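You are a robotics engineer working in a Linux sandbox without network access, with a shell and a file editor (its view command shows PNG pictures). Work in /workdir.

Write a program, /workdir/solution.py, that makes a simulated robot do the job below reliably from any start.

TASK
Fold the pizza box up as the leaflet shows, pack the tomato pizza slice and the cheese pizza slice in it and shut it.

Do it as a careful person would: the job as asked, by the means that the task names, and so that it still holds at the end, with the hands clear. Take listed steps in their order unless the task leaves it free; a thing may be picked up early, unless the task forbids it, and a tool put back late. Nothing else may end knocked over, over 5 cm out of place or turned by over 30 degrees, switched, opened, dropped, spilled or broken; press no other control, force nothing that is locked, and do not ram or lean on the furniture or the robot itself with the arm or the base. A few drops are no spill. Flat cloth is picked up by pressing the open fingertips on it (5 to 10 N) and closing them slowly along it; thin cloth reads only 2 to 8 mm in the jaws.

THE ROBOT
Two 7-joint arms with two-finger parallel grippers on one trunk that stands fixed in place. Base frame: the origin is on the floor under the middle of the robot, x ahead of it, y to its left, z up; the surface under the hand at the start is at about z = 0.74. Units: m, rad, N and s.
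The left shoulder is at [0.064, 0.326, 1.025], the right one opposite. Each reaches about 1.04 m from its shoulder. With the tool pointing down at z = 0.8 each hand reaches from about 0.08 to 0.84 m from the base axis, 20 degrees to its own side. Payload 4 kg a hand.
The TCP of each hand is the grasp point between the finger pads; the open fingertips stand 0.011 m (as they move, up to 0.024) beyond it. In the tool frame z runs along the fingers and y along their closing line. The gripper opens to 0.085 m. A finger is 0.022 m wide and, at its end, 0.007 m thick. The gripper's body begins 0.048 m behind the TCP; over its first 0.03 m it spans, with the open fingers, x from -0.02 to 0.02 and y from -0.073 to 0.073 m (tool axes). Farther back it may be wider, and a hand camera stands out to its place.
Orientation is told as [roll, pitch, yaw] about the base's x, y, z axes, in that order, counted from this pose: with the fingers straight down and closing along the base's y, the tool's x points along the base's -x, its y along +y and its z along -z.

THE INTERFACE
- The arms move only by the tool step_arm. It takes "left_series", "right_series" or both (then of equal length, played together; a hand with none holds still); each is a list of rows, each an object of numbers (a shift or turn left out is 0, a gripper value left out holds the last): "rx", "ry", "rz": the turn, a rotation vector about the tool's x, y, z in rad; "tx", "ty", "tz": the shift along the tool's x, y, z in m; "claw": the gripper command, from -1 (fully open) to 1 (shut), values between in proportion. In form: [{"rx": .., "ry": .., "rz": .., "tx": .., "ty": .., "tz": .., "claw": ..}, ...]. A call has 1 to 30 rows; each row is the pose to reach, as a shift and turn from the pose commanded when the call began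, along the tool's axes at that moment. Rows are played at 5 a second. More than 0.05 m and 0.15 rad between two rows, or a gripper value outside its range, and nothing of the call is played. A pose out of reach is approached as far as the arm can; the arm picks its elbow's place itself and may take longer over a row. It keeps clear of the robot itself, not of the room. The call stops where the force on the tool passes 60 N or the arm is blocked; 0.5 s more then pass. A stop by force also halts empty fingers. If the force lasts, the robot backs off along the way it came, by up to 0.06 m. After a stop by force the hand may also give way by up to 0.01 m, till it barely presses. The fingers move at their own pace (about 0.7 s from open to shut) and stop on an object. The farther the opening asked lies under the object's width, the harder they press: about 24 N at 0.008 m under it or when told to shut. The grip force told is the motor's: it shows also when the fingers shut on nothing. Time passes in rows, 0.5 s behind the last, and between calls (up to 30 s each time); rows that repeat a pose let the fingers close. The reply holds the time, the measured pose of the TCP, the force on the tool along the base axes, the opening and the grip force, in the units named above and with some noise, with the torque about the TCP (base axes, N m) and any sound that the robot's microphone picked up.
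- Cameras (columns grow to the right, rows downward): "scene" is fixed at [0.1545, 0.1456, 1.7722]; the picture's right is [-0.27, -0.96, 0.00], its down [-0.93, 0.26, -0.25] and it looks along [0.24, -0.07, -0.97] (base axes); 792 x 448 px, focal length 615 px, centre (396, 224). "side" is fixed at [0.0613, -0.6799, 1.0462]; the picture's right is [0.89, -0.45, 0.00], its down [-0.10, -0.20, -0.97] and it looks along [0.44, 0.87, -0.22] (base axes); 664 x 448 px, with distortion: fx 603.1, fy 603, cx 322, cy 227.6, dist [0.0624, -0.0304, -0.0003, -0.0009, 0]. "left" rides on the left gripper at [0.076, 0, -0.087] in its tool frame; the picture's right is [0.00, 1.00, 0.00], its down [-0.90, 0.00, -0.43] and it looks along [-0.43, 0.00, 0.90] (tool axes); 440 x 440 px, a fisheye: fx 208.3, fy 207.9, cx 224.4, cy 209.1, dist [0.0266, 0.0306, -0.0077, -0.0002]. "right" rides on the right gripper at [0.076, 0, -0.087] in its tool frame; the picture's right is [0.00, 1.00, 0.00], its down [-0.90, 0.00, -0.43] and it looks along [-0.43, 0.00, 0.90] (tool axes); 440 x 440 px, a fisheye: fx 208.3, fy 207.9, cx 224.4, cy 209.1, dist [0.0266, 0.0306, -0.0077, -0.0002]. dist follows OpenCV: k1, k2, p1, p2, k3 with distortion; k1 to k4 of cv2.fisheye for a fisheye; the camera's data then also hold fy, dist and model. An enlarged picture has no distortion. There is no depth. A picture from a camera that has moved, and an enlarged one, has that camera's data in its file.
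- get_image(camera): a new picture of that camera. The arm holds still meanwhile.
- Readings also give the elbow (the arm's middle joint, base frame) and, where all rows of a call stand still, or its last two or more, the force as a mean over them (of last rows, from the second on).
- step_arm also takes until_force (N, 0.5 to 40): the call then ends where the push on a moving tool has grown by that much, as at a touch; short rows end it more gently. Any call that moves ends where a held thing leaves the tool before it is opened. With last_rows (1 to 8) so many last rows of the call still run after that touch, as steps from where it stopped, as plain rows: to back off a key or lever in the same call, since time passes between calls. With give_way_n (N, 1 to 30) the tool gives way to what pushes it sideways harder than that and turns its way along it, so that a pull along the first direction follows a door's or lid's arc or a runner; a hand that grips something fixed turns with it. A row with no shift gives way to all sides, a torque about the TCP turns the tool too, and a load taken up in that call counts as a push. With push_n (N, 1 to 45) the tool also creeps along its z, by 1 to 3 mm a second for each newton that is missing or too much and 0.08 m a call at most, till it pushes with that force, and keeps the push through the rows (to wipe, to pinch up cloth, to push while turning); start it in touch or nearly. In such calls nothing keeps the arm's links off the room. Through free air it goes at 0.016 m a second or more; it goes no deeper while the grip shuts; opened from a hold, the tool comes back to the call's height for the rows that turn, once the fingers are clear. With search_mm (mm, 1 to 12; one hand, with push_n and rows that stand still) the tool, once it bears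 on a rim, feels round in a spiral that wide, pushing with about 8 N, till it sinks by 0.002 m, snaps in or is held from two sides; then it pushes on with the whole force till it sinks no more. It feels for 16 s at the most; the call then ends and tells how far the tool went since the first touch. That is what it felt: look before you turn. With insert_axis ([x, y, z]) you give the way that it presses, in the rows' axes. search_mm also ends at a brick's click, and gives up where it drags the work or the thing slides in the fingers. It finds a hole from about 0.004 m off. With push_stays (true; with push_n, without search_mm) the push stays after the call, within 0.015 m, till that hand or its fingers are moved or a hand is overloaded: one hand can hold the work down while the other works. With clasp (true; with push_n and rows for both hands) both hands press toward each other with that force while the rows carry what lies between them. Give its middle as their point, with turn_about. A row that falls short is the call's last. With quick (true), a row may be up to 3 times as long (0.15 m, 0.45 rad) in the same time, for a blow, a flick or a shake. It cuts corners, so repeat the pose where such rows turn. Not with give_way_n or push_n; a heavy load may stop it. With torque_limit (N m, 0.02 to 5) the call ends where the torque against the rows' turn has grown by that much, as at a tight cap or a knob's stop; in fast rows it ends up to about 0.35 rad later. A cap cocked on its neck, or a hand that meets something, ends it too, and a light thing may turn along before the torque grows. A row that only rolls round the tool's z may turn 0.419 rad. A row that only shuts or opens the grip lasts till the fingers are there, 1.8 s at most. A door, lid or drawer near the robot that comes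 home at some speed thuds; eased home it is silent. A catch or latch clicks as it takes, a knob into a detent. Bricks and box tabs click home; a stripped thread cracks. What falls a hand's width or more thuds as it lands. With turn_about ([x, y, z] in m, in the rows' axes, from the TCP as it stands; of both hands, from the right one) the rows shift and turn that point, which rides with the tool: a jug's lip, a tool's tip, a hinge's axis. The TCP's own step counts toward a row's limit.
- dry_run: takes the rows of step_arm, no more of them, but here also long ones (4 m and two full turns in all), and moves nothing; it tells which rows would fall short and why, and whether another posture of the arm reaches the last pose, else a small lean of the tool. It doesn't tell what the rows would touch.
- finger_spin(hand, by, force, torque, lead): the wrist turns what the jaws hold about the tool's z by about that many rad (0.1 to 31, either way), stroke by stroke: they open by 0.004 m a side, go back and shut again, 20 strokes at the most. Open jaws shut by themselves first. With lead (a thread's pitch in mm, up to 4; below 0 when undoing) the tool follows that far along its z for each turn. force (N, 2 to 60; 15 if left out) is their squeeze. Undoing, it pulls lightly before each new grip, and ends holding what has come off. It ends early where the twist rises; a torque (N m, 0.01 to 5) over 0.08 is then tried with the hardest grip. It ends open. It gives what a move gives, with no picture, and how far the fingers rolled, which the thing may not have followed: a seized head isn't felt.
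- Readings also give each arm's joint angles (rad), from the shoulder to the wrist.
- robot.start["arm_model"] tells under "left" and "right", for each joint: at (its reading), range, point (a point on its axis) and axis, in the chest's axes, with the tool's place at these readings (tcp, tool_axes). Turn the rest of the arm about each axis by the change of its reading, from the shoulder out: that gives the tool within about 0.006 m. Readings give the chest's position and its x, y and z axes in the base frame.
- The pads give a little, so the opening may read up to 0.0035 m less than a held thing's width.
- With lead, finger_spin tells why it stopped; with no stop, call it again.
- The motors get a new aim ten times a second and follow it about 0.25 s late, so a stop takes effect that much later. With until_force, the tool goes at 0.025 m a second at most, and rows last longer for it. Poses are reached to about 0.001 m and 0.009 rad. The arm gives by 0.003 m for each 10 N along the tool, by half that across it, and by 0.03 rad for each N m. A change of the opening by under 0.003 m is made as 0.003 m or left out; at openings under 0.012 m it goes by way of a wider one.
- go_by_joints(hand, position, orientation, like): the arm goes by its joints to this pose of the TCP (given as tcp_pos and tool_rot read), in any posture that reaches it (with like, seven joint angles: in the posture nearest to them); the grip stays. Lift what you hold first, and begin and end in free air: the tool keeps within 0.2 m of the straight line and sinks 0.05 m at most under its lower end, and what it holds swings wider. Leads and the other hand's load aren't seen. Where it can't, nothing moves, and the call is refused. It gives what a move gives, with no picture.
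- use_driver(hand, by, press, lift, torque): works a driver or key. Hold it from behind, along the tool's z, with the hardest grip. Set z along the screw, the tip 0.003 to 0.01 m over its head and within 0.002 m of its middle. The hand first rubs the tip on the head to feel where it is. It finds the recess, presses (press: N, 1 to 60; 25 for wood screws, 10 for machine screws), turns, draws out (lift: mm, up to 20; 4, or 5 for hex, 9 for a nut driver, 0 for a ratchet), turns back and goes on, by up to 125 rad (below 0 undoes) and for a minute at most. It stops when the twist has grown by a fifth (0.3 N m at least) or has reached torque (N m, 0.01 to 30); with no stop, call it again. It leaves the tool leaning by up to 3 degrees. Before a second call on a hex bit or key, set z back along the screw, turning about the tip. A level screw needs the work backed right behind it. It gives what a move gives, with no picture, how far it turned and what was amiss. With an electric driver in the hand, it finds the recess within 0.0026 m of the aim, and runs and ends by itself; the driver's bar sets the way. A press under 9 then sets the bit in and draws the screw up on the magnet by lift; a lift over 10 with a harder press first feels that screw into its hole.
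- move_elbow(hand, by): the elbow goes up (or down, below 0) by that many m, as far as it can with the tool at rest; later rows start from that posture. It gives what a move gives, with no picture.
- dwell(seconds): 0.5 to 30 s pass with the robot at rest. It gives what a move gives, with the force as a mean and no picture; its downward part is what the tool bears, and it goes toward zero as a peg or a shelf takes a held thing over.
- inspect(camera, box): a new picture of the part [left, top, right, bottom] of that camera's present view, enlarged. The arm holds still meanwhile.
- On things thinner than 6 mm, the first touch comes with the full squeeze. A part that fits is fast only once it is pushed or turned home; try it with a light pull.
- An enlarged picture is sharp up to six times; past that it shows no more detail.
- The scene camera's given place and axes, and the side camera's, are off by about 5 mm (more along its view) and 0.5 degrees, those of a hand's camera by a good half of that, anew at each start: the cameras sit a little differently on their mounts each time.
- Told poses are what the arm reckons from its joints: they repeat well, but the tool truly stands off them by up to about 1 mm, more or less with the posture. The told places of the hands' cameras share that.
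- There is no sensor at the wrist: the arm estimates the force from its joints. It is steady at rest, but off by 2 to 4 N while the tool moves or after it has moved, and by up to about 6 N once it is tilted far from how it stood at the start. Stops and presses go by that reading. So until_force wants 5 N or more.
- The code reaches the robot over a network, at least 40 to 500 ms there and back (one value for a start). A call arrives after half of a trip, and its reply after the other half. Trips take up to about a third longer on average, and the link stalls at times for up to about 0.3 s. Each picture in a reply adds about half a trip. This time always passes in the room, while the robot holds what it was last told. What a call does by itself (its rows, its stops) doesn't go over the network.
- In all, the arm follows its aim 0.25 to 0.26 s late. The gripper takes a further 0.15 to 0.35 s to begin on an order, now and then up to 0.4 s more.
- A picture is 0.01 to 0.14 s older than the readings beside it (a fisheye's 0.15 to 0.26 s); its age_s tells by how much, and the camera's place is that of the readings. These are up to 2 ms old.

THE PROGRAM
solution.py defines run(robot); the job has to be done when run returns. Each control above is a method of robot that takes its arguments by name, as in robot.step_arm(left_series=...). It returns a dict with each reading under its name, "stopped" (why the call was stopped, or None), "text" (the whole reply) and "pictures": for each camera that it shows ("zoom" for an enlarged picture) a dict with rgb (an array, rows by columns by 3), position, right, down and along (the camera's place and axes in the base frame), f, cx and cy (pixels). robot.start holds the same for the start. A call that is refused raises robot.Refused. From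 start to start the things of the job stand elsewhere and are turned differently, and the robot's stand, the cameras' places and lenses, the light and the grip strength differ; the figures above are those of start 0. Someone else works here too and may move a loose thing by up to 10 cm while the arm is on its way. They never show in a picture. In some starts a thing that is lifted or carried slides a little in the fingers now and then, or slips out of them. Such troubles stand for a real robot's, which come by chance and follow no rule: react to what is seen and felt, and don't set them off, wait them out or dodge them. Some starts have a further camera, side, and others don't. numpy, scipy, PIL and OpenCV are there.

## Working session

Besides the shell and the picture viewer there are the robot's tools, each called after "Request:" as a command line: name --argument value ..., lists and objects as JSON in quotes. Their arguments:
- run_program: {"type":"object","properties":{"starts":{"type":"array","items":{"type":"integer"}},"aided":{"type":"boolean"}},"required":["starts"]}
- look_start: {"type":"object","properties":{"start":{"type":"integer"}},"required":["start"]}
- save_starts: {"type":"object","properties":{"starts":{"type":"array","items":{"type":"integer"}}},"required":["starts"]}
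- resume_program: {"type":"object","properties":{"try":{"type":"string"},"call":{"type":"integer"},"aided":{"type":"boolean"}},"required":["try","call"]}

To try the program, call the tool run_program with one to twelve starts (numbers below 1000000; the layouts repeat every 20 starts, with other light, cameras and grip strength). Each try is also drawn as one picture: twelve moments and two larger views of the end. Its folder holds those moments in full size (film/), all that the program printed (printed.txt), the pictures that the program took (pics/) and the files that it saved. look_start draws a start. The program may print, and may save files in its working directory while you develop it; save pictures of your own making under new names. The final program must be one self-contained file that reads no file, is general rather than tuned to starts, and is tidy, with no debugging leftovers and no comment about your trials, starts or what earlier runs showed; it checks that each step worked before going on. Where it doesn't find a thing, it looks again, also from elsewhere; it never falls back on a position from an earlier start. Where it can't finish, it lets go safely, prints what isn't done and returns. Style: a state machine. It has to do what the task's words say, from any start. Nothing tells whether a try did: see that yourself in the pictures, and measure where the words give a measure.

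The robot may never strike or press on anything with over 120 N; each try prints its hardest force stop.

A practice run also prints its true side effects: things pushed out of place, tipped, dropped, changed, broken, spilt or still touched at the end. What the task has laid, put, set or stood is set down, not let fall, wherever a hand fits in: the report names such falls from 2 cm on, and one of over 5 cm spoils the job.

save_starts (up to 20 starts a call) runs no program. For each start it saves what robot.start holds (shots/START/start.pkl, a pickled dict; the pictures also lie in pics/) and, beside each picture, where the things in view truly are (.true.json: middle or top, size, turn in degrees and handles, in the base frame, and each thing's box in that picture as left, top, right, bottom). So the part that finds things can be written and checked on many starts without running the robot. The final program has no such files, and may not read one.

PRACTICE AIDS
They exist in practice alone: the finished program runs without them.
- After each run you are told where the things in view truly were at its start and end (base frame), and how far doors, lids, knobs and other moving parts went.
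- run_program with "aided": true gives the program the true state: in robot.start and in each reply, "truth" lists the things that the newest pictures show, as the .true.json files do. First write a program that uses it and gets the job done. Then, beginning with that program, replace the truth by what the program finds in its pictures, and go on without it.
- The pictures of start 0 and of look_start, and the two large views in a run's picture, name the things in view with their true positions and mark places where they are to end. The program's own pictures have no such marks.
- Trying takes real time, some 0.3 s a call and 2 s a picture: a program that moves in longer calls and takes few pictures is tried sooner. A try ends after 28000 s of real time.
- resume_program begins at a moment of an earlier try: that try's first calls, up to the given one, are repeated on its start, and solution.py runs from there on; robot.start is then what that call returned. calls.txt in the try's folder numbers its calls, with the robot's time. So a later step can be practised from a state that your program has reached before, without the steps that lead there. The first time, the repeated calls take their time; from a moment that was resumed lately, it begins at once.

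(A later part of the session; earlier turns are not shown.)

Request:
run_program --starts '[27,28,29,32,33,34]' --aided true

```text
start 27: the program ran to its end; ended at 678 s after 308 calls; force stops 2, the hardest at 66 N; side effects: none; picture: runs/051_start27/film.png
truly, at the start (base frame, m): pizza box middle [0.386, 0.113, 0.741], turned 19.0 degrees; tomato pizza slice middle [0.545, -0.185, 0.757], turned -156.0 degrees; pizza box inside top [0.385, 0.115, 0.743], turned 19.0 degrees; cheese pizza slice middle [0.465, -0.221, 0.757], turned -156.0 degrees; leaflet middle [0.718, 0.197, 0.873], turned -76.0 degrees; clear pane middle [0.423, -0.35, 0.794], turned 0.0 degrees; pizza box right side middle [0.485, 0.148, 0.741], turned to 0.0 degrees (shut 90.0, open 0.0); pizza box right back ear middle [0.449, 0.252, 0.741], turned to 0.0 degrees (shut 90.0, open 0.0); pizza box right front ear middle [0.522, 0.041, 0.741], turned to -0.0 degrees (shut 90.0, open 0.0); pizza box back wall middle [0.349, 0.218, 0.741], turned to -0.0 degrees (shut 90.0, open 0.0); pizza board middle [0.505, -0.203, 0.744], turned 114.0 degrees; yellow sign middle [0.423, -0.41, 0.765], turned 0.0 degrees; pane holder middle [0.423, -0.38, 0.752], turned 0.0 degrees; pizza box front wall middle [0.422, 0.008, 0.741], turned to -0.0 degrees (shut 90.0, open 0.0); pizza box right lid wing middle [0.404, 0.352, 0.741], turned to 0.0 degrees (shut 90.0, open 0.0); pizza box wall top middle [0.431, -0.018, 0.741], turned to 0.0 degrees (shut 90.0, open 0.0)
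truly, at the end (base frame, m): pizza box middle [0.404, 0.102, 0.741], turned -3.0 degrees; tomato pizza slice middle [0.545, -0.185, 0.757], turned -156.0 degrees; pizza box inside top [0.404, 0.103, 0.743], turned -3.0 degrees; cheese pizza slice middle [0.465, -0.221, 0.757], turned -156.0 degrees; pizza box inner wall middle [0.398, -0.003, 0.8], turned to 8.3 degrees (shut 90.0, open 0.0); pizza box wall top middle [0.398, -0.018, 0.777], turned to 74.0 degrees (shut 90.0, open 0.0); pizza box right front ear middle [0.452, 0.014, 0.766], turned to 86.7 degrees (shut 90.0, open 0.0); pizza box right back ear middle [0.463, 0.183, 0.766], turned to 87.6 degrees (shut 90.0, open 0.0); pizza box front wall middle [0.399, -0.003, 0.758], turned to 42.7 degrees (shut 90.0, open 0.0); pizza box left back ear middle [0.354, 0.189, 0.765], turned to 87.4 degrees (shut 90.0, open 0.0); pizza box left front ear middle [0.348, 0.02, 0.765], turned to 87.9 degrees (shut 90.0, open 0.0); pizza box back wall middle [0.409, 0.212, 0.742], turned to 0.0 degrees (shut 90.0, open 0.0); pizza box right side middle [0.486, 0.098, 0.766], turned to 88.9 degrees (shut 90.0, open 0.0); pizza box left side middle [0.323, 0.106, 0.766], turned to 91.0 degrees (shut 90.0, open 0.0); pizza box lid middle [0.414, 0.318, 0.742], turned to -0.0 degrees (shut 90.0, open 0.0); pizza box right lid wing middle [0.51, 0.316, 0.742], turned to 0.5 degrees (shut 90.0, open 0.0)
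truly, parts that move: pizza box right side turns from 90 (shut) to 0 (open) degrees: 0 at the start, 0 to 148.8 on the way, 88.9 at the end; pizza box right back ear turns from 90 (shut) to 0 (open) degrees: 0 at the start, -36.7 to 148.5 on the way, 87.6 at the end; pizza box right front ear turns from 90 (shut) to 0 (open) degrees: -0 at the start, -36.8 to 145.8 on the way, 86.7 at the end; pizza box back wall turns from 90 (shut) to 0 (open) degrees: -0 at the start, -1.6 to 3.3 on the way, 0 at the end; pizza box front wall turns from 90 (shut) to 0 (open) degrees: -0 at the start, -0.1 to 90.6 on the way, 42.7 at the end; pizza box right lid wing turns from 90 (shut) to 0 (open) degrees: 0 at the start, 0 to 0.6 on the way, 0.5 at the end; pizza box wall top turns from 90 (shut) to 0 (open) degrees: 0 at the start, 0 to 114.4 on the way, 74 at the end; pizza box lid flap turns from 90 (shut) to 0 (open) degrees: 0 at the start, 0 to 0.9 on the way, 0.8 at the end
off top=8 in=-9 clicks 0
   glance 0.53 [ 0.1  0.  -0. ] true-est [-0. -0.  0.]
   press left depth 4.3 F [-2.9  0.7 14.1] give [-0.  -0.3  4.2]
   glance 0.52 [ 0.2 -0.1  0. ] true-est [-0. -0.  0.]
   press right depth 6.3 F [-4.2 -3.5 11.9] give [-1.7 -0.6  5.3]
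[535s] PLACE 0.91 at [404.2  89.5  -1. ] err [ 0.2 -0.5 -0. ] | true fw=51 top=32 in=73 fS=74 fFE=83 fBE=88 nS=90 nFE=88 nBE=88 | off top=5 in=-9 clicks 0
   best [405. 125.  -2.] 0.3 now 0.7
   glance 0.87 [ 0.6 -0.7  0. ] true-est [-0.2  0.5  0. ]
   press left depth 11.9 F [-2.6  5.2 31.3] give [ 0.2 -0.7 11.5]
   STOP FRONT stopped in row 6 (right hand): the held thing left the tool; the commanded pose is now the measured one
[609s] FRONT 0.92 at [400.7  86.3  -1.8] err [-0.3 -0.7  0.2] | true fw=51 top=36 in=78 fS=89 fFE=87 fBE=88 nS=90 nFE=88 nBE=87 | off in=-5 clicks 0
   glance 0.81 [ 1.  -0.4  0.2] true-est [ 0.3  0.7 -0.2]
   press left depth 12.1 F [-3.7  5.3 31. ] give [ 0.1 -0.  11.8]
   STOP FRONT stopped in row 8 (right hand): the force on the tool passed its limit at 64 N (the readings are from after the stop); the commanded pose is now the me
Trouble while rolling the front wall over and locking it: stopped in row 8 (right hand): the force on the tool passed its limit at 64 N (the readings are from after the stop); the commanded pose is now the measured one
[642s] FRONT 0.92 at [403.1  98.2  -2.6] err [ 0.1 -0.8  0.4] | true fw=41 top=73 in=12 fS=89 fFE=87 fBE=88 nS=91 nFE=88 nBE=87 | off top=-38 in=40 clicks 0
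   glance 0.85 [ 0.5 -0.4  0.1] true-est [-0.1  0.8 -0.4]
   press left depth 11.5 F [-4.7  5.1 32.6] give [ 0.3 -0.2 11.2]
   STOP FRONT stopped in row 8 (right hand): the force on the tool passed its limit at 66 N (the readings are from after the stop); the commanded pose is now the me
Trouble while rolling the front wall over and locking it: stopped in row 8 (right hand): the force on the tool passed its limit at 66 N (the readings are from after the stop); the commanded pose is now the measured one
[674s] FRONT 0.93 at [403.7 100.9  -2.9] err [-0.3 -1.1  0.1] | true fw=43 top=74 in=8 fS=89 fFE=87 fBE=88 nS=91 nFE=88 nBE=87 | off top=-40 in=43 clicks 0
Giving up: rolling the front wall over and locking it did not work in 4 tries. Not done: rolling the front wall over and locking it; sliding the box to where there is room; folding up the back wall; folding the lid's far wing; folding the lid's near wing; folding the lid's flap; packing the two slices; shutting the lid.

start 28: the program ran to its end; ended at 455 s after 216 calls; force stops 0; side effects: none; picture: runs/051_start28/film.png
truly, at the start (base frame, m): pizza box middle [0.469, 0.232, 0.741], turned 5.0 degrees; tomato pizza slice middle [0.363, -0.082, 0.757], turned -21.0 degrees; pizza box inside top [0.468, 0.233, 0.743], turned 5.0 degrees; cheese pizza slice middle [0.445, -0.113, 0.757], turned -21.0 degrees; clear pane middle [0.473, -0.25, 0.794], turned 0.0 degrees; pizza box back wall middle [0.459, 0.342, 0.741], turned to -0.0 degrees (shut 90.0, open 0.0); pizza box lid middle [0.449, 0.447, 0.741], turned to -0.0 degrees (shut 90.0, open 0.0); pizza box right back ear middle [0.564, 0.351, 0.741], turned to 0.0 degrees (shut 90.0, open 0.0); pizza box right lid wing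 middle [0.544, 0.459, 0.741], turned to 0.0 degrees (shut 90.0, open 0.0); pizza box left lid wing middle [0.354, 0.442, 0.741], turned to 0.0 degrees (shut 90.0, open 0.0); pizza box left back ear middle [0.354, 0.332, 0.741], turned to 0.0 degrees (shut 90.0, open 0.0); pizza board middle [0.404, -0.098, 0.744], turned -111.0 degrees; pane holder middle [0.473, -0.28, 0.752], turned 0.0 degrees; pizza box lid flap middle [0.44, 0.548, 0.741], turned to 0.0 degrees (shut 90.0, open 0.0); yellow sign middle [0.473, -0.31, 0.765], turned 0.0 degrees; pizza box right side middle [0.574, 0.241, 0.741], turned to 0.0 degrees (shut 90.0, open 0.0)
truly, at the end (base frame, m): pizza box middle [0.46, 0.13, 0.742], turned 6.0 degrees; tomato pizza slice middle [0.363, -0.082, 0.757], turned -21.0 degrees; pizza box inside top [0.46, 0.132, 0.743], turned 6.0 degrees; cheese pizza slice middle [0.445, -0.113, 0.757], turned -21.0 degrees; pizza box wall top middle [0.469, 0.047, 0.79], turned to 87.9 degrees (shut 90.0, open 0.0); pizza box front wall middle [0.469, 0.044, 0.766], turned to 89.4 degrees (shut 90.0, open 0.0); pizza box inner wall middle [0.468, 0.051, 0.766], turned to 91.3 degrees (shut 90.0, open 0.0); pizza box right front ear middle [0.521, 0.052, 0.766], turned to 89.6 degrees (shut 90.0, open 0.0); pizza box left front ear middle [0.417, 0.042, 0.765], turned to 89.6 degrees (shut 90.0, open 0.0); pizza box left back ear middle [0.398, 0.209, 0.765], turned to 87.5 degrees (shut 90.0, open 0.0); pizza box right back ear middle [0.506, 0.22, 0.766], turned to 87.2 degrees (shut 90.0, open 0.0); pizza box back wall middle [0.449, 0.24, 0.742], turned to -0.0 degrees (shut 90.0, open 0.0); pizza box lid middle [0.439, 0.345, 0.741], turned to 0.0 degrees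 (shut 90.0, open 0.0); pizza box right side middle [0.542, 0.138, 0.766], turned to 89.3 degrees (shut 90.0, open 0.0); pizza box left side middle [0.379, 0.122, 0.766], turned to 90.1 degrees (shut 90.0, open 0.0); pizza box left lid wing middle [0.343, 0.339, 0.742], turned to 0.1 degrees (shut 90.0, open 0.0)
truly, parts that move: pizza box back wall turns from 90 (shut) to 0 (open) degrees: -0 at the start, -1.5 to 0.3 on the way, -0 at the end; pizza box lid turns from 90 (shut) to 0 (open) degrees: -0 at the start, -0.2 to 0.1 on the way, 0 at the end; pizza box right back ear turns from 90 (shut) to 0 (open) degrees: 0 at the start, -28.4 to 147.1 on the way, 87.2 at the end; pizza box right lid wing turns from 90 (shut) to 0 (open) degrees: 0 at the start, 0 to 0 on the way, 0 at the end; pizza box left lid wing turns from 90 (shut) to 0 (open) degrees: 0 at the start, 0 to 0.1 on the way, 0.1 at the end; pizza box left back ear turns from 90 (shut) to 0 (open) degrees: 0 at the start, -44.5 to 147.7 on the way, 87.5 at the end; pizza box lid flap turns from 90 (shut) to 0 (open) degrees: 0 at the start, 0 to 0 on the way, 0 at the end; pizza box right side turns from 90 (shut) to 0 (open) degrees: 0 at the start, 0 to 146.9 on the way, 89.3 at the end
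g left the tool; the commanded pose is now the measured one
[224s] FRONT_EARS 0.96 at [468.2 232.7   5.2] err [ 0.2 -0.3  0.2] | true fS=88 fFE=87 fBE=-13 nS=89 nFE=88 nBE=-21 | off  clicks 0
   ears [np.int64(86), np.int64(-16), np.int64(86), np.int64(-22)]
   glance 0.45 [-0.4 -0.2  0. ] true-est [-0.2  0.3 -0.2]
   press right depth 14.7 F [-2.9 -4.6 18.8] give [ 1.4  0.6 13.5]
   STOP BACK_EARS stopped in row 3 (right hand): the held thing left the tool; the commanded pose is now the measured one
[294s] BACK_EARS 0.96 at [467.5 234.2   5.6] err [-0.5 -0.8 -0.4] | true fS=88 fFE=87 fBE=87 nS=88 nFE=88 nBE=88 | off  clicks 0
   ears [np.int64(86), np.int64(86), np.int64(86), np.int64(88)]
   glance 0.81 [0.6 0.  0.2] true-est [0.5 0.8 0.4]
   press left depth 13.9 F [-8.2  2.  31.9] give [ 0.6  0.1 13.7]
   lift right 11.1/15N 7.5/13N box [1.5 0.6] in=12
   STOP FRONT stopped in row 8 (right hand): the held thing left the tool; the commanded pose is now the measured one
   heard FRONT click, click
[384s] FRONT 0.96 at [471.8 233.9   5.9] err [-0.2 -0.1 -0.1] | true fw=89 top=90 in=89 fS=89 fFE=90 fBE=87 nS=90 nFE=90 nBE=88 | off top=4 clicks 2
   glance 0.82 [-1.1  1.5 -0. ] true-est [0.2 0.1 0.1]
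[416s] PLACE 0.94 at [460.1 129.9   5.7] err [ 0.1 -0.1 -0.3] | true fw=89 top=88 in=91 fS=89 fFE=90 fBE=87 nS=90 nFE=90 nBE=88 | off  clicks 2
   best [460. 130.   6.] 0.8 now 0.8
Trouble while folding up the back wall: the left hand fell short of its pose
[427s] BACK 0.95 at [460.1 130.    5.7] err [ 0.1  0.  -0.3] | true fw=89 top=88 in=91 fS=89 fFE=90 fBE=87 nS=90 nFE=90 nBE=88 | off  clicks 2
Trouble while folding up the back wall: the left hand fell short of its pose
[435s] BACK 0.96 at [460.4 130.2   5.7] err [ 0.4  0.2 -0.3] | true fw=89 top=88 in=91 fS=89 fFE=90 fBE=87 nS=90 nFE=90 nBE=88 | off  clicks 2
Trouble while folding up the back wall: the left hand fell short of its pose
[443s] BACK 0.96 at [460.1 130.2   5.7] err [ 0.1  0.2 -0.3] | true fw=89 top=88 in=91 fS=89 fFE=90 fBE=87 nS=90 nFE=90 nBE=88 | off  clicks 2
Trouble while folding up the back wall: the left hand fell short of its pose
[452s] BACK 0.96 at [460.3 130.1   5.7] err [ 0.3  0.1 -0.3] | true fw=89 top=88 in=91 fS=89 fFE=90 fBE=87 nS=90 nFE=90 nBE=88 | off  clicks 2
Giving up: folding up the back wall did not work in 4 tries. Not done: folding up the back wall; folding the lid's far wing; folding the lid's near wing; folding the lid's flap; packing the two slices; shutting the lid.

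start 29: the program ran to its end; ended at 491 s after 244 calls; force stops 0; side effects: none; picture: runs/051_start29/film.png
truly, at the start (base frame, m): pizza box middle [0.411, 0.184, 0.741], turned -1.0 degrees; tomato pizza slice middle [0.434, -0.14, 0.757], turned -23.0 degrees; pizza box inside top [0.411, 0.185, 0.743], turned -1.0 degrees; cheese pizza slice middle [0.515, -0.174, 0.757], turned -23.0 degrees; clear pane middle [0.423, -0.3, 0.794], turned 0.0 degrees; pizza box right back ear middle [0.519, 0.291, 0.741], turned to 0.0 degrees (shut 90.0, open 0.0); pizza box back wall middle [0.414, 0.294, 0.741], turned to -0.0 degrees (shut 90.0, open 0.0); pizza box right side middle [0.517, 0.181, 0.741], turned to 0.0 degrees (shut 90.0, open 0.0); pizza board middle [0.475, -0.157, 0.744], turned -113.0 degrees; pizza box right lid wing middle [0.512, 0.401, 0.741], turned to 0.0 degrees (shut 90.0, open 0.0); pizza box lid middle [0.416, 0.4, 0.741], turned to -0.0 degrees (shut 90.0, open 0.0); pizza box left back ear middle [0.308, 0.297, 0.741], turned to 0.0 degrees (shut 90.0, open 0.0); pizza box right front ear middle [0.513, 0.069, 0.741], turned to -0.0 degrees (shut 90.0, open 0.0); pizza box left side middle [0.305, 0.186, 0.741], turned to 0.0 degrees (shut 90.0, open 0.0); pizza box front wall middle [0.408, 0.073, 0.741], turned to -0.0 degrees (shut 90.0, open 0.0); pizza box inner wall middle [0.407, 0.019, 0.741], turned to 0.0 degrees (shut 90.0, open 0.0)
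truly, at the end (base frame, m): pizza box middle [0.39, 0.112, 0.741], turned 0.0 degrees; tomato pizza slice middle [0.434, -0.14, 0.757], turned -23.0 degrees; pizza box inside top [0.39, 0.113, 0.743], turned 0.0 degrees; cheese pizza slice middle [0.515, -0.174, 0.757], turned -23.0 degrees; pizza box wall top middle [0.39, 0.028, 0.79], turned to 86.1 degrees (shut 90.0, open 0.0); pizza box inner wall middle [0.39, 0.032, 0.766], turned to 93.0 degrees (shut 90.0, open 0.0); pizza box front wall middle [0.39, 0.025, 0.766], turned to 89.4 degrees (shut 90.0, open 0.0); pizza box right front ear middle [0.443, 0.028, 0.766], turned to 89.6 degrees (shut 90.0, open 0.0); pizza box left front ear middle [0.338, 0.028, 0.766], turned to 89.6 degrees (shut 90.0, open 0.0); pizza box right back ear middle [0.445, 0.196, 0.766], turned to 87.9 degrees (shut 90.0, open 0.0); pizza box left back ear middle [0.335, 0.196, 0.765], turned to 88.3 degrees (shut 90.0, open 0.0); pizza box back wall middle [0.39, 0.223, 0.742], turned to 0.0 degrees (shut 90.0, open 0.0); pizza box right side middle [0.472, 0.112, 0.766], turned to 89.2 degrees (shut 90.0, open 0.0); pizza box lid middle [0.39, 0.328, 0.742], turned to -0.0 degrees (shut 90.0, open 0.0); pizza box left side middle [0.309, 0.112, 0.766], turned to 90.0 degrees (shut 90.0, open 0.0); pizza box right lid wing middle [0.485, 0.331, 0.742], turned to 0.2 degrees (shut 90.0, open 0.0)
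truly, parts that move: pizza box right back ear turns from 90 (shut) to 0 (open) degrees: 0 at the start, -27.9 to 148.2 on the way, 87.9 at the end; pizza box back wall turns from 90 (shut) to 0 (open) degrees: -0 at the start, -1.6 to 0.2 on the way, 0 at the end; pizza box right side turns from 90 (shut) to 0 (open) degrees: 0 at the start, 0 to 146.7 on the way, 89.2 at the end; pizza box right lid wing turns from 90 (shut) to 0 (open) degrees: 0 at the start, 0 to 0.2 on the way, 0.2 at the end; pizza box lid turns from 90 (shut) to 0 (open) degrees: -0 at the start, -0.2 to 0.1 on the way, -0 at the end; pizza box left back ear turns from 90 (shut) to 0 (open) degrees: 0 at the start, -51 to 148.9 on the way, 88.3 at the end; pizza box right front ear turns from 90 (shut) to 0 (open) degrees: -0 at the start, -28 to 146.5 on the way, 89.6 at the end; pizza box left side turns from 90 (shut) to 0 (open) degrees: 0 at the start, 0 to 152.5 on the way, 90 at the end
mmanded pose is now the measured one
[260s] FRONT_EARS 0.99 at [411.9 169.   -1.2] err [-1.1 -0.   0.8] | true fS=88 fFE=87 fBE=-13 nS=89 nFE=88 nBE=-25 | off  clicks 0
   ears [np.int64(86), np.int64(-14), np.int64(88), np.int64(-26)]
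   glance 0.47 [-0.2  0.1 -0. ] true-est [ 1.1  0.  -0.8]
   press right depth 14.7 F [-4.2 -8.9 23.3] give [ 1.1  0.6 13.4]
   STOP BACK_EARS stopped in row 3 (right hand): the held thing left the tool; the commanded pose is now the measured one
[330s] BACK_EARS 0.99 at [412.  171.   -0.8] err [-1.  -0.   0.2] | true fS=88 fFE=87 fBE=88 nS=88 nFE=88 nBE=88 | off  clicks 0
   ears [np.int64(88), np.int64(86), np.int64(86), np.int64(88)]
   glance 0.85 [ 0.1  0.3 -0. ] true-est [ 1.   0.  -0.2]
   press left depth 14.2 F [-5.3  4.3 34.2] give [ 0.6 -0.4 13.7]
   lift right 12.2/19N 9.6/15N box [1. 0.] in=11
   heard FRONT click, click
   STOP FRONT stopped in row 9 (right hand): the held thing left the tool; the commanded pose is now the measured one
[419s] FRONT 1.00 at [414.6 172.3  -0.5] err [-0.4  1.3  0.5] | true fw=89 top=88 in=91 fS=89 fFE=90 fBE=88 nS=90 nFE=90 nBE=88 | off top=6 clicks 2
   glance 0.86 [-0.8  1.7  0.1] true-est [ 0.4 -1.3 -0.5]
[450s] PLACE 0.99 at [389.4 113.1   0.5] err [-0.6  1.1  0.5] | true fw=89 top=86 in=93 fS=89 fFE=90 fBE=88 nS=90 nFE=90 nBE=88 | off top=4 clicks 2
   best [390. 115.   0.] 0.1 now 0.1
Trouble while folding up the back wall: the left hand fell short of its pose
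[460s] BACK 1.00 at [389.6 112.9   0.5] err [-0.4  0.9  0.5] | true fw=89 top=86 in=93 fS=89 fFE=90 fBE=88 nS=90 nFE=90 nBE=88 | off top=4 clicks 2
Trouble while folding up the back wall: the left hand fell short of its pose
[470s] BACK 0.99 at [390.4 113.6   0.3] err [0.4 1.6 0.3] | true fw=89 top=86 in=93 fS=89 fFE=90 fBE=88 nS=90 nFE=90 nBE=88 | off top=4 clicks 2
Trouble while folding up the back wall: the left hand fell short of its pose
[479s] BACK 0.99 at [390.5 113.4   0.4] err [0.5 1.4 0.4] | true fw=89 top=86 in=93 fS=89 fFE=90 fBE=88 nS=90 nFE=90 nBE=88 | off top=4 clicks 2
Trouble while folding up the back wall: the left hand fell short of its pose
[488s] BACK 1.00 at [390.  113.2   0.3] err [0.  1.2 0.3] | true fw=89 top=86 in=93 fS=89 fFE=90 fBE=88 nS=90 nFE=90 nBE=88 | off top=4 clicks 2
Giving up: folding up the back wall did not work in 4 tries. Not done: folding up the back wall; folding the lid's far wing; folding the lid's near wing; folding the lid's flap; packing the two slices; shutting the lid.

start 32: the program ran to its end; ended at 806 s after 369 calls; force stops 2, the hardest at 62 N; side effects: none; picture: runs/051_start32/film.png
truly, at the start (base frame, m): pizza box middle [0.457, 0.142, 0.741], turned 26.0 degrees; tomato pizza slice middle [0.428, -0.153, 0.757], turned -13.0 degrees; pizza box inside top [0.456, 0.144, 0.743], turned 26.0 degrees; cheese pizza slice middle [0.514, -0.172, 0.757], turned -13.0 degrees; clear pane middle [0.523, -0.3, 0.794], turned 0.0 degrees; yellow sign middle [0.523, -0.36, 0.765], turned 0.0 degrees; pane holder middle [0.523, -0.33, 0.752], turned 0.0 degrees; pizza board middle [0.471, -0.163, 0.744], turned -103.0 degrees; pizza box right side middle [0.551, 0.189, 0.741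], turned to 0.0 degrees (shut 90.0, open 0.0); pizza box right back ear middle [0.502, 0.288, 0.741], turned to 0.0 degrees (shut 90.0, open 0.0); pizza box back wall middle [0.408, 0.242, 0.741], turned to -0.0 degrees (shut 90.0, open 0.0); post cap middle [0.393, -0.445, 0.748], turned -90.0 degrees; guard base middle [0.538, -0.545, 0.756], turned -90.0 degrees; pizza box right front ear middle [0.601, 0.089, 0.741], turned to -0.0 degrees (shut 90.0, open 0.0); pizza box right lid wing middle [0.445, 0.382, 0.741], turned to 0.0 degrees (shut 90.0, open 0.0); pizza box front wall middle [0.506, 0.043, 0.741], turned to -0.0 degrees (shut 90.0, open 0.0)
truly, at the end (base frame, m): pizza box middle [0.454, 0.099, 0.741], turned -2.0 degrees; tomato pizza slice middle [0.428, -0.153, 0.757], turned -13.0 degrees; pizza box inside top [0.454, 0.101, 0.743], turned -2.0 degrees; cheese pizza slice middle [0.514, -0.172, 0.757], turned -13.0 degrees; pizza box wall top middle [0.451, 0.016, 0.789], turned to 94.9 degrees (shut 90.0, open 0.0); pizza box front wall middle [0.451, 0.013, 0.766], turned to 89.5 degrees (shut 90.0, open 0.0); pizza box inner wall middle [0.452, 0.02, 0.765], turned to 85.0 degrees (shut 90.0, open 0.0); pizza box left front ear middle [0.399, 0.018, 0.765], turned to 89.6 degrees (shut 90.0, open 0.0); pizza box right front ear middle [0.504, 0.014, 0.766], turned to 89.6 degrees (shut 90.0, open 0.0); pizza box left back ear middle [0.403, 0.186, 0.765], turned to 86.6 degrees (shut 90.0, open 0.0); pizza box right back ear middle [0.512, 0.182, 0.766], turned to 87.4 degrees (shut 90.0, open 0.0); pizza box back wall middle [0.458, 0.21, 0.741], turned to 0.0 degrees (shut 90.0, open 0.0); pizza box lid middle [0.462, 0.316, 0.741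], turned to -0.0 degrees (shut 90.0, open 0.0); pizza box left side middle [0.373, 0.102, 0.766], turned to 90.3 degrees (shut 90.0, open 0.0); pizza box right side middle [0.536, 0.097, 0.766], turned to 89.8 degrees (shut 90.0, open 0.0); pizza box left lid wing middle [0.366, 0.322, 0.742], turned to 0.7 degrees (shut 90.0, open 0.0)
truly, parts that move: pizza box right side turns from 90 (shut) to 0 (open) degrees: 0 at the start, 0 to 146.6 on the way, 89.8 at the end; pizza box right back ear turns from 90 (shut) to 0 (open) degrees: 0 at the start, -27.9 to 148.6 on the way, 87.4 at the end; pizza box back wall turns from 90 (shut) to 0 (open) degrees: -0 at the start, -1.5 to 3.3 on the way, 0 at the end; pizza box right front ear turns from 90 (shut) to 0 (open) degrees: -0 at the start, -27.9 to 148.5 on the way, 89.6 at the end; pizza box right lid wing turns from 90 (shut) to 0 (open) degrees: 0 at the start, 0 to 0.6 on the way, 0.6 at the end; pizza box front wall turns from 90 (shut) to 0 (open) degrees: -0 at the start, -0.1 to 90.6 on the way, 89.5 at the end; pizza box lid turns from 90 (shut) to 0 (open) degrees: -0 at the start, -0.6 to 0.3 on the way, -0 at the end; pizza box lid flap turns from 90 (shut) to 0 (open) degrees: 0 at the start, 0 to 1.2 on the way, 1 at the end
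r [ 0.6 -1.5  0.2] | true fw=52 top=32 in=79 fS=88 fFE=88 fBE=88 nS=89 nFE=88 nBE=87 nW=1 | off top=10 in=-13 clicks 0
   glance 0.89 [0.2 0.1 0.2] true-est [-0.6  1.5 -0.2]
   press left depth 13.0 F [-5.6  2.9 30.8] give [ 0.7 -0.2 12.2]
   STOP FRONT stopped in row 8 (right hand): the force on the tool passed its limit at 62 N (the readings are from after the stop); the commanded pose is now the me
Trouble while rolling the front wall over and locking it: stopped in row 8 (right hand): the force on the tool passed its limit at 62 N (the readings are from after the stop); the commanded pose is now the measured one
[658s] FRONT 0.95 at [478.2 176.1  -3.1] err [ 0.2 -0.9 -0.1] | true fw=42 top=72 in=8 fS=88 fFE=88 fBE=88 nS=90 nFE=88 nBE=87 nW=1 | off top=-42 in=45 clicks 0
   glance 0.88 [-0.5  0.4  0.1] true-est [-0.2  0.9  0.1]
   press left depth 12.5 F [-7.6  4.3 30. ] give [ 0.2 -0.6 12. ]
   heard FRONT click, click
[725s] FRONT 0.94 at [481.2 177.1  -3.3] err [ 0.2 -0.9 -0.3] | true fw=90 top=95 in=85 fS=90 fFE=90 fBE=87 nS=90 nFE=90 nBE=87 nW=1 | off top=-31 in=-30 clicks 2
   glance 0.83 [-0.9  1.7 -0. ] true-est [-0.2  0.9  0.3]
[759s] PLACE 0.96 at [454.6  99.2  -2. ] err [ 0.6  0.2 -0. ] | true fw=90 top=95 in=85 fS=90 fFE=90 fBE=87 nS=90 nFE=90 nBE=87 | off top=-5 in=5 clicks 2
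   best [455. 100.  -2.] 0.4 now 0.4
Trouble while folding up the back wall: the left hand fell short of its pose
[772s] BACK 0.98 at [454.8  99.4  -2. ] err [0.8 0.4 0. ] | true fw=90 top=95 in=85 fS=90 fFE=90 fBE=87 nS=90 nFE=90 nBE=87 | off top=-5 in=5 clicks 2
Trouble while folding up the back wall: the left hand fell short of its pose
[781s] BACK 0.96 at [454.6  99.3  -2. ] err [0.6 0.3 0. ] | true fw=90 top=95 in=85 fS=90 fFE=90 fBE=87 nS=90 nFE=90 nBE=87 nW=1 | off top=-5 in=5 clicks 2
Trouble while folding up the back wall: the left hand fell short of its pose
[792s] BACK 0.96 at [454.6  99.5  -2. ] err [0.6 0.5 0. ] | true fw=90 top=95 in=85 fS=90 fFE=90 fBE=87 nS=90 nFE=90 nBE=87 nW=1 | off top=-5 in=5 clicks 2
Trouble while folding up the back wall: the left hand fell short of its pose
[802s] BACK 0.96 at [454.4  99.3  -2. ] err [ 0.4  0.3 -0. ] | true fw=90 top=95 in=85 fS=90 fFE=90 fBE=87 nS=90 nFE=90 nBE=87 nW=1 | off top=-5 in=5 clicks 2
Giving up: folding up the back wall did not work in 4 tries. Not done: folding up the back wall; folding the lid's far wing; folding the lid's near wing; folding the lid's flap; packing the two slices; shutting the lid.

start 33: the program ran to its end; ended at 605 s after 293 calls; force stops 1, the hardest at 62 N; side effects: none; picture: runs/051_start33/film.png
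truly, at the start (base frame, m): pizza box middle [0.428, 0.22, 0.741], turned 27.0 degrees; tomato pizza slice middle [0.566, -0.025, 0.757], turned -152.0 degrees; pizza box inside top [0.428, 0.221, 0.743], turned 27.0 degrees; cheese pizza slice middle [0.489, -0.066, 0.757], turned -152.0 degrees; pizza box right side middle [0.523, 0.267, 0.741], turned to 0.0 degrees (shut 90.0, open 0.0); pizza box right back ear middle [0.473, 0.366, 0.741], turned to 0.0 degrees (shut 90.0, open 0.0); pizza box back wall middle [0.379, 0.319, 0.741], turned to -0.0 degrees (shut 90.0, open 0.0); pizza box right front ear middle [0.573, 0.167, 0.741], turned to -0.0 degrees (shut 90.0, open 0.0); pizza box front wall middle [0.478, 0.121, 0.741], turned to -0.0 degrees (shut 90.0, open 0.0); pizza box wall top middle [0.491, 0.096, 0.741], turned to 0.0 degrees (shut 90.0, open 0.0); pizza box left side middle [0.334, 0.172, 0.741], turned to 0.0 degrees (shut 90.0, open 0.0); clear pane middle [0.473, -0.2, 0.794], turned 0.0 degrees; pizza box inner wall middle [0.503, 0.072, 0.741], turned to 0.0 degrees (shut 90.0, open 0.0); pizza box left back ear middle [0.285, 0.271, 0.741], turned to 0.0 degrees (shut 90.0, open 0.0); pizza box left front ear middle [0.385, 0.072, 0.741], turned to -0.0 degrees (shut 90.0, open 0.0); pizza box right lid wing middle [0.415, 0.459, 0.741], turned to 0.0 degrees (shut 90.0, open 0.0)
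truly, at the end (base frame, m): pizza box middle [0.465, 0.165, 0.741], turned 14.0 degrees; tomato pizza slice middle [0.566, -0.025, 0.757], turned -152.0 degrees; pizza box inside top [0.465, 0.166, 0.743], turned 14.0 degrees; cheese pizza slice middle [0.489, -0.066, 0.757], turned -152.0 degrees; pizza box wall top middle [0.485, 0.084, 0.789], turned to 94.7 degrees (shut 90.0, open 0.0); pizza box front wall middle [0.486, 0.08, 0.766], turned to 89.4 degrees (shut 90.0, open 0.0); pizza box inner wall middle [0.484, 0.087, 0.765], turned to 84.4 degrees (shut 90.0, open 0.0); pizza box right front ear middle [0.536, 0.096, 0.765], turned to 89.6 degrees (shut 90.0, open 0.0); pizza box left front ear middle [0.434, 0.071, 0.765], turned to 89.6 degrees (shut 90.0, open 0.0); pizza box left back ear middle [0.392, 0.234, 0.765], turned to 86.6 degrees (shut 90.0, open 0.0); pizza box right back ear middle [0.498, 0.26, 0.765], turned to 86.7 degrees (shut 90.0, open 0.0); pizza box back wall middle [0.438, 0.272, 0.742], turned to 0.0 degrees (shut 90.0, open 0.0); pizza box lid middle [0.413, 0.375, 0.741], turned to -0.0 degrees (shut 90.0, open 0.0); pizza box right side middle [0.544, 0.184, 0.766], turned to 90.2 degrees (shut 90.0, open 0.0); pizza box left side middle [0.386, 0.145, 0.766], turned to 90.1 degrees (shut 90.0, open 0.0); pizza board middle [0.528, -0.046, 0.744], turned 118.0 degrees
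truly, parts that move: pizza box right side turns from 90 (shut) to 0 (open) degrees: 0 at the start, 0 to 148.8 on the way, 90.2 at the end; pizza box right back ear turns from 90 (shut) to 0 (open) degrees: 0 at the start, -36.7 to 146.9 on the way, 86.7 at the end; pizza box back wall turns from 90 (shut) to 0 (open) degrees: -0 at the start, -1.6 to 0.7 on the way, 0 at the end; pizza box right front ear turns from 90 (shut) to 0 (open) degrees: -0 at the start, -36.8 to 145.9 on the way, 89.6 at the end; pizza box front wall turns from 90 (shut) to 0 (open) degrees: -0 at the start, -0.2 to 90.7 on the way, 89.4 at the end; pizza box wall top turns from 90 (shut) to 0 (open) degrees: 0 at the start, 0 to 97.3 on the way, 94.7 at the end; pizza box left side turns from 90 (shut) to 0 (open) degrees: 0 at the start, 0 to 151.7 on the way, 90.1 at the end; pizza box inner wall turns from 90 (shut) to 0 (open) degrees: 0 at the start, 0 to 124.7 on the way, 84.4 at the end
op=12 in=-16 clicks 0
   glance 0.89 [0.9 0.  0.2] true-est [ 0.7  0.1 -0.4]
   press left depth 13.5 F [-3.7  1.7 30.7] give [ 0.9 -1.4 12.9]
   STOP FRONT stopped in row 9 (right hand): the force on the tool passed its limit at 62 N (the readings are from after the stop); the commanded pose is now the me
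Trouble while rolling the front wall over and locking it: stopped in row 9 (right hand): the force on the tool passed its limit at 62 N (the readings are from after the stop); the commanded pose is now the measured one
[462s] FRONT 0.86 at [429.6 248.    7.2] err [-0.4 -1.   0.2] | true fw=41 top=64 in=21 fS=89 fFE=87 fBE=87 nS=90 nFE=89 nBE=87 | off top=-18 in=39 clicks 0
   glance 0.68 [0.4 0.1 0.2] true-est [ 0.4  1.  -0.2]
   press left depth 11.6 F [-6.   2.5 32.2] give [ 0.7 -0.5 11.1]
   STOP FRONT stopped in row 5 (right hand): the held thing left the tool; the commanded pose is now the measured one
   heard FRONT click, click
[529s] FRONT 0.99 at [429.8 249.2   7.3] err [-1.2  0.2  0.3] | true fw=89 top=95 in=84 fS=90 fFE=90 fBE=87 nS=90 nFE=90 nBE=87 | off top=-5 in=6 clicks 2
   glance 0.85 [-1.7  0.7 -0.1] true-est [ 1.2 -0.2 -0.3]
[564s] PLACE 0.99 at [464.5 165.2  14.1] err [-0.5  0.2  0.1] | true fw=89 top=95 in=84 fS=90 fFE=90 fBE=87 nS=90 nFE=90 nBE=87 | off top=-5 in=6 clicks 2
   best [465. 165.  14.] 5.2 now 5.1
Trouble while folding up the back wall: the left hand fell short of its pose
[576s] BACK 1.00 at [464.4 164.9  14. ] err [-0.6 -0.1 -0. ] | true fw=89 top=95 in=84 fS=90 fFE=90 fBE=87 nS=90 nFE=90 nBE=87 | off top=-5 in=6 clicks 2
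Trouble while folding up the back wall: the left hand fell short of its pose
[584s] BACK 1.00 at [464.8 165.   14. ] err [-0.2  0.  -0. ] | true fw=89 top=95 in=84 fS=90 fFE=90 fBE=87 nS=90 nFE=90 nBE=87 | off top=-5 in=6 clicks 2
Trouble while folding up the back wall: the left hand fell short of its pose
[593s] BACK 0.99 at [464.2 165.4  14.1] err [-0.8  0.4  0.1] | true fw=89 top=95 in=84 fS=90 fFE=90 fBE=87 nS=90 nFE=90 nBE=87 | off top=-4 in=6 clicks 2
Trouble while folding up the back wall: the left hand fell short of its pose
[602s] BACK 0.99 at [464.4 165.   14. ] err [-0.6 -0.   0. ] | true fw=89 top=95 in=84 fS=90 fFE=90 fBE=87 nS=90 nFE=90 nBE=87 | off top=-4 in=6 clicks 2
Giving up: folding up the back wall did not work in 4 tries. Not done: folding up the back wall; folding the lid's far wing; folding the lid's near wing; folding the lid's flap; packing the two slices; shutting the lid.

start 34: the program ran to its end; ended at 800 s after 334 calls; force stops 1, the hardest at 63 N; side effects: none; picture: runs/051_start34/film.png
truly, at the start (base frame, m): pizza box middle [0.45, 0.116, 0.741], turned -6.0 degrees; tomato pizza slice middle [0.514, -0.215, 0.757], turned 159.0 degrees; pizza box inside top [0.45, 0.118, 0.743], turned -6.0 degrees; cheese pizza slice middle [0.432, -0.183, 0.757], turned 159.0 degrees; clear pane middle [0.423, -0.35, 0.794], turned 0.0 degrees; pizza board middle [0.473, -0.199, 0.744], turned 69.0 degrees; pizza box back wall middle [0.461, 0.227, 0.741], turned to -0.0 degrees (shut 90.0, open 0.0); pizza box right back ear middle [0.565, 0.216, 0.741], turned to 0.0 degrees (shut 90.0, open 0.0); pizza box lid middle [0.471, 0.332, 0.741], turned to -0.0 degrees (shut 90.0, open 0.0); pizza box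 right lid wing middle [0.566, 0.325, 0.741], turned to 0.0 degrees (shut 90.0, open 0.0); pizza box left back ear middle [0.356, 0.236, 0.741], turned to 0.0 degrees (shut 90.0, open 0.0); pizza box right side middle [0.555, 0.106, 0.741], turned to 0.0 degrees (shut 90.0, open 0.0); pane holder middle [0.423, -0.38, 0.752], turned 0.0 degrees; yellow sign middle [0.423, -0.41, 0.765], turned 0.0 degrees; pizza box left lid wing middle [0.376, 0.344, 0.741], turned to 0.0 degrees (shut 90.0, open 0.0); pizza box inner wall middle [0.434, -0.048, 0.741], turned to 0.0 degrees (shut 90.0, open 0.0)
truly, at the end (base frame, m): pizza box middle [0.407, 0.126, 0.741], turned -3.0 degrees; tomato pizza slice middle [0.514, -0.215, 0.757], turned 159.0 degrees; pizza box inside top [0.407, 0.128, 0.743], turned -3.0 degrees; cheese pizza slice middle [0.432, -0.183, 0.757], turned 159.0 degrees; pizza box inner wall middle [0.401, 0.009, 0.788], turned to 8.4 degrees (shut 90.0, open 0.0); pizza box wall top middle [0.4, -0.003, 0.764], turned to 86.1 degrees (shut 90.0, open 0.0); pizza box right front ear middle [0.457, 0.039, 0.767], turned to 87.3 degrees (shut 90.0, open 0.0); pizza box left front ear middle [0.347, 0.045, 0.769], turned to 87.7 degrees (shut 90.0, open 0.0); pizza box right back ear middle [0.468, 0.208, 0.767], turned to 86.6 degrees (shut 90.0, open 0.0); pizza box left back ear middle [0.354, 0.213, 0.768], turned to 87.7 degrees (shut 90.0, open 0.0); pizza box front wall middle [0.401, 0.018, 0.751], turned to 23.8 degrees (shut 90.0, open 0.0); pizza box back wall middle [0.413, 0.237, 0.741], turned to -0.0 degrees (shut 90.0, open 0.0); pizza box right side middle [0.49, 0.122, 0.766], turned to 86.1 degrees (shut 90.0, open 0.0); pizza box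 left side middle [0.323, 0.131, 0.766], turned to 83.4 degrees (shut 90.0, open 0.0); pizza box lid middle [0.418, 0.342, 0.741], turned to -0.0 degrees (shut 90.0, open 0.0); pizza box right lid wing middle [0.514, 0.34, 0.742], turned to 0.5 degrees (shut 90.0, open 0.0)
truly, parts that move: pizza box back wall turns from 90 (shut) to 0 (open) degrees: -0 at the start, -0.9 to 3.3 on the way, -0 at the end; pizza box right back ear turns from 90 (shut) to 0 (open) degrees: 0 at the start, -33.3 to 147.1 on the way, 86.6 at the end; pizza box lid turns from 90 (shut) to 0 (open) degrees: -0 at the start, -0.2 to 0.1 on the way, -0 at the end; pizza box right lid wing turns from 90 (shut) to 0 (open) degrees: 0 at the start, 0 to 0.5 on the way, 0.5 at the end; pizza box left back ear turns from 90 (shut) to 0 (open) degrees: 0 at the start, -58.3 to 149 on the way, 87.7 at the end; pizza box right side turns from 90 (shut) to 0 (open) degrees: 0 at the start, 0 to 148 on the way, 86.1 at the end; pizza box left lid wing turns from 90 (shut) to 0 (open) degrees: 0 at the start, 0 to 0.5 on the way, 0.5 at the end; pizza box inner wall turns from 90 (shut) to 0 (open) degrees: 0 at the start, 0 to 139 on the way, 8.4 at the end
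   glance 0.48 [-0.5  1.8  0. ] true-est [-0.8  2.1  0.3]
   press right depth 7.2 F [-3.4 -4.8 14.8] give [-0.5 -0.4  6.8]
[576s] PLACE 0.89 at [399.9  95.   -2.2] err [-0.1 -1.  -0.2] | true fw=50 top=32 in=73 fS=72 fFE=83 fBE=87 nS=90 nFE=88 nBE=88 | off top=46 in=16 clicks 0
   best [405. 125.  -2.] 0.3 now 6.0
   glance 0.51 [0.7 0.2 0. ] true-est [0.1 1.  0.2]
   press left depth 4.7 F [-2.9  0.9 10.3] give [0.5 0.  4.8]
   glance 0.48 [-0.3  1.2  0. ] true-est [0.1 1.  0.2]
   press right depth 5.9 F [-1.8 -1.6 10.5] give [-0.8 -0.1  5.2]
[628s] PLACE 0.90 at [404.1 118.2  -2. ] err [ 0.1 -1.8 -0. ] | true fw=50 top=32 in=73 fS=72 fFE=83 fBE=87 nS=90 nFE=88 nBE=88 | off top=35 in=15 clicks 0
   best [420. 125.   0.] 0.2 now 0.4
   glance 0.68 [-0.5 -0.6  0.1] true-est [-0.1  1.8  0. ]
   press left depth 12.6 F [-4.2  3.7 29.1] give [ 0.3  0.4 12.4]
   STOP FRONT stopped in row 7 (right hand): the force on the tool passed its limit at 63 N (the readings are from after the stop); the commanded pose is now the me
Trouble while rolling the front wall over and locking it: stopped in row 7 (right hand): the force on the tool passed its limit at 63 N (the readings are from after the stop); the commanded pose is now the measured one
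[666s] FRONT 1.00 at [406.2 135.9  -2.4] err [ 0.2 -1.1 -0.4] | true fw=52 top=28 in=80 fS=88 fFE=87 fBE=87 nS=90 nFE=88 nBE=88 | off top=9 in=-12 clicks 0
   glance 0.87 [ 0.1 -0.5  0.2] true-est [-0.2  1.1  0.4]
   press left depth 11.9 F [-4.2  4.4 31.5] give [ 0.7 -0.1 11.6]
[743s] FRONT 0.99 at [406.3 125.1  -2.8] err [ 0.3 -0.9  0.2] | true fw=10 top=126 in=55 fS=89 fFE=101 fBE=87 nS=86 nFE=100 nBE=88 | off in=-24 clicks 0
   glance 0.88 [-0.1 -0.9  0.1] true-est [-0.3  0.9 -0.2]
   press left depth 11.6 F [-3.1  5.8 32.1] give [ 1.3 -0.1 11.3]
   lift right 5.3/10N -1.0/0N 3.8/9N -0.6/2N 6.4/11N -0.3/2N box [ 0.7 -0.1] fw=24 top=86 in=8 fS=86 nS=83
Trouble while rolling the front wall over and locking it: the edge of a panel did not come off the table
[795s] FRONT 0.99 at [407.2 125.2  -2.9] err [ 0.2 -0.8  0.1] | true fw=24 top=86 in=8 fS=86 fFE=87 fBE=87 nS=83 nFE=88 nBE=88 | off top=-28 in=29 clicks 0
Giving up: rolling the front wall over and locking it did not work in 4 tries. Not done: rolling the front wall over and locking it; sliding the box to where there is room; folding up the back wall; folding the lid's far wing; folding the lid's near wing; folding the lid's flap; packing the two slices; shutting the lid.
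```

```bash
cd /workdir; for s in 27 32 33 34; do echo == $s; grep -n "" runs/051_start$s/printed.txt | awk '/BACK_EARS 0|BACK_EARS 1/{f=1} f' | head -14 | cut -c1-220; done; diff p_045/3_job.py p/3_job.py | grep -n -i "front" | head -30
```

```text
== 27
31:[395s] BACK_EARS 0.91 at [419.  129.    5.5] err [0.  0.  0.5] | true fS=89 fFE=87 fBE=88 nS=89 nFE=88 nBE=88 | off  clicks 0
32:   ears [np.int64(86), np.int64(88), np.int64(86), np.int64(90)]
33:   glance 0.80 [ 0.4 -0.5  0.1] true-est [-0.  -0.  -0.5]
34:   press left depth 13.0 F [-5.   4.6 31.5] give [ 0.5 -0.4 12.6]
35:   lift right 12.1/16N 8.8/13N box [-0. -0.] in=12
36:   STOP FRONT stopped in row 8 (right hand): the held thing left the tool; the commanded pose is now the measured one
37:[490s] FRONT 0.99 at [401.  59.   3.] err [ 0.  0. -0.] | true fw=52 top=31 in=73 fS=74 fFE=83 fBE=88 nS=90 nFE=88 nBE=88 | off top=8 in=-9 clicks 0
38:   glance 0.53 [ 0.1  0.  -0. ] true-est [-0. -0.  0.]
39:   press left depth 4.3 F [-2.9  0.7 14.1] give [-0.  -0.3  4.2]
40:   glance 0.52 [ 0.2 -0.1  0. ] true-est [-0. -0.  0.]
41:   press right depth 6.3 F [-4.2 -3.5 11.9] give [-1.7 -0.6  5.3]
42:[535s] PLACE 0.91 at [404.2  89.5  -1. ] err [ 0.2 -0.5 -0. ] | true fw=51 top=32 in=73 fS=74 fFE=83 fBE=88 nS=90 nFE=88 nBE=88 | off top=5 in=-9 clicks 0
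43:   best [405. 125.  -2.] 0.3 now 0.7
44:   glance 0.87 [ 0.6 -0.7  0. ] true-est [-0.2  0.5  0. ]
== 32
31:[414s] BACK_EARS 0.94 at [475.7 163.2   7.2] err [ 0.7 -0.8  0.2] | true fS=88 fFE=88 fBE=88 nS=88 nFE=88 nBE=88 | off  clicks 0
32:   ears [np.int64(88), np.int64(86), np.int64(90), np.int64(88)]
33:   glance 0.85 [0.2 0.2 0.2] true-est [-0.7  0.8 -0.2]
34:   press left depth 15.8 F [-6.3  2.9 33.2] give [-0.4 -0.1 15.4]
35:   lift right 12.1/17N 8.4/12N box [0.4 0.8] in=13
36:   STOP FRONT stopped in row 4 (right hand): the held thing left the tool; the commanded pose is now the measured one
37:[511s] FRONT 0.80 at [452.6  85.8   3.7] err [ 0.6 -1.2 -0.3] | true fw=51 top=30 in=72 fS=72 fFE=83 fBE=88 nS=90 nFE=88 nBE=87 | off fw=44 top=4 in=-37 clicks 0
38:   glance 0.57 [0.4 0.3 0.1] true-est [-0.6  1.2  0.3]
39:   press left depth 4.3 F [-1.3 -0.1 11. ] give [ 0.9 -0.4  3.7]
40:   glance 0.25 [-1.2  1.9 -0.2] true-est [-0.6  1.2  0.3]
41:Trouble while sliding the box to where there is room: the box has been moved
42:[541s] PLACE 0.70 at [452.5  84.8   3.9] err [ 0.5 -1.2 -0.1] | true fw=51 top=31 in=72 fS=72 fFE=83 fBE=88 nS=90 nFE=88 nBE=87 | off top=49 in=17 clicks 0
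43:   best [470. 135.  -2.] 7.3 now 47.6
44:   glance 0.53 [ 0.2  1.  -0. ] true-est [-0.5  1.2  0.1]
== 33
25:[337s] BACK_EARS 0.98 at [433.9 240.2   7.1] err [-1.1 -0.8  0.1] | true fS=89 fFE=87 fBE=87 nS=88 nFE=88 nBE=87 | off  clicks 0
26:   ears [np.int64(86), np.int64(86), np.int64(86), np.int64(88)]
27:   glance 0.83 [ 0.3 -0.1  0.1] true-est [ 1.1  0.8 -0.1]
28:   press left depth 14.6 F [-5.2  2.9 33.1] give [ 0.5  0.1 13.9]
29:   lift right 11.6/16N 9.0/14N box [1.2 0.7] in=10
30:   STOP FRONT stopped in row 5 (right hand): the held thing left the tool; the commanded pose is now the measured one
31:   STOP FRONT stopped in row 3 (right hand): the held thing left the tool; the commanded pose is now the measured one
32:[429s] FRONT 0.99 at [429.3 245.9   7.4] err [-0.7 -0.1  0.4] | true fw=48 top=31 in=72 fS=89 fFE=87 fBE=87 nS=90 nFE=88 nBE=87 | off top=12 in=-16 clicks 0
33:   glance 0.89 [0.9 0.  0.2] true-est [ 0.7  0.1 -0.4]
34:   press left depth 13.5 F [-3.7  1.7 30.7] give [ 0.9 -1.4 12.9]
35:   STOP FRONT stopped in row 9 (right hand): the force on the tool passed its limit at 62 N (the readings are from after the stop); the commanded pose is now the me
36:Trouble while rolling the front wall over and locking it: stopped in row 9 (right hand): the force on the tool passed its limit at 62 N (the readings are from after the stop); the commanded pose is now the measured on
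37:[462s] FRONT 0.86 at [429.6 248.    7.2] err [-0.4 -1.   0.2] | true fw=41 top=64 in=21 fS=89 fFE=87 fBE=87 nS=90 nFE=89 nBE=87 | off top=-18 in=39 clicks 0
38:   glance 0.68 [0.4 0.1 0.2] true-est [ 0.4  1.  -0.2]
== 34
25:[387s] BACK_EARS 0.99 at [431.5 125.3  -1.6] err [ 0.5 -1.7  0.4] | true fS=88 fFE=87 fBE=88 nS=89 nFE=88 nBE=89 | off  clicks 0
26:   ears [np.int64(88), np.int64(86), np.int64(86), np.int64(88)]
27:   glance 0.84 [-0.2 -0.5  0.1] true-est [-0.5  1.7 -0.4]
28:   press left depth 14.1 F [-4.2  5.5 33.4] give [ 0.7  0.  13.7]
29:   lift right 11.5/17N 9.0/12N box [0.5 1.7] in=12
30:[489s] FRONT 0.86 at [406.4  65.6  -3.1] err [ 1.4 -1.4 -0.1] | true fw=51 top=31 in=73 fS=72 fFE=83 fBE=87 nS=90 nFE=88 nBE=88 | off fw=41 top=-12 in=-53 clicks 0
31:   glance 0.55 [-0.3  0.  -0.1] true-est [-1.4  1.4  0.1]
32:   press left depth 4.8 F [-2.4  0.2 12.4] give [ 0.5 -0.1  4.6]
33:   glance 0.30 [-1.4  1.  -0.2] true-est [-1.4  1.4  0.1]
34:Trouble while sliding the box to where there is room: the box has been moved
35:[522s] PLACE 0.76 at [405.8  64.9  -3.3] err [ 0.8 -2.1 -0.3] | true fw=51 top=31 in=73 fS=72 fFE=83 fBE=87 nS=90 nFE=88 nBE=88 | off top=53 in=17 clicks 0
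36:   best [415. 110. -10.] 4.5 now 14.1
37:   glance 0.54 [ 0.2  0.5 -0. ] true-est [-0.8  2.1  0.3]
38:   press left depth 5.3 F [-2.4  1.7 11.7] give [0.5 0.  5.1]
2:> def on_front_wall(frame, turn, opening=0, lift=0):
3:>     """The fingers astride the front wall of a tray that is tipped so far over its back crease."""
90:>         """Pinch the front wall with the left hand."""
92:>         hand.go(on_front_wall(self.box, turn, 35, 175))
93:>         hand.go(on_front_wall(self.box, turn, 35, 50), rest=1)
95:>         if hand.go(on_front_wall(self.box, turn, 35), until_force=12):
96:>             raise Trouble('the fingers missed the front wall')
104:>         self.left.go(*[on_front_wall(self.box, turn) for turn in turns], rest=2, held=self.holds_tray)
108:>         self.left.go(on_front_wall(self.box, 0, 35, 75), self.box.tips((40, 60, 200), tool(45), 35))
114:>         self.left.go(*[on_front_wall(box, 0) for box in way], step=15, turn=3, rest=1, held=self.holds_tray)
149:<         """Take the tray by its front wall, slide it to where the lid has room and tip it over its back crease."""
166:<             raise Trouble('the fingers missed the front wall')
```

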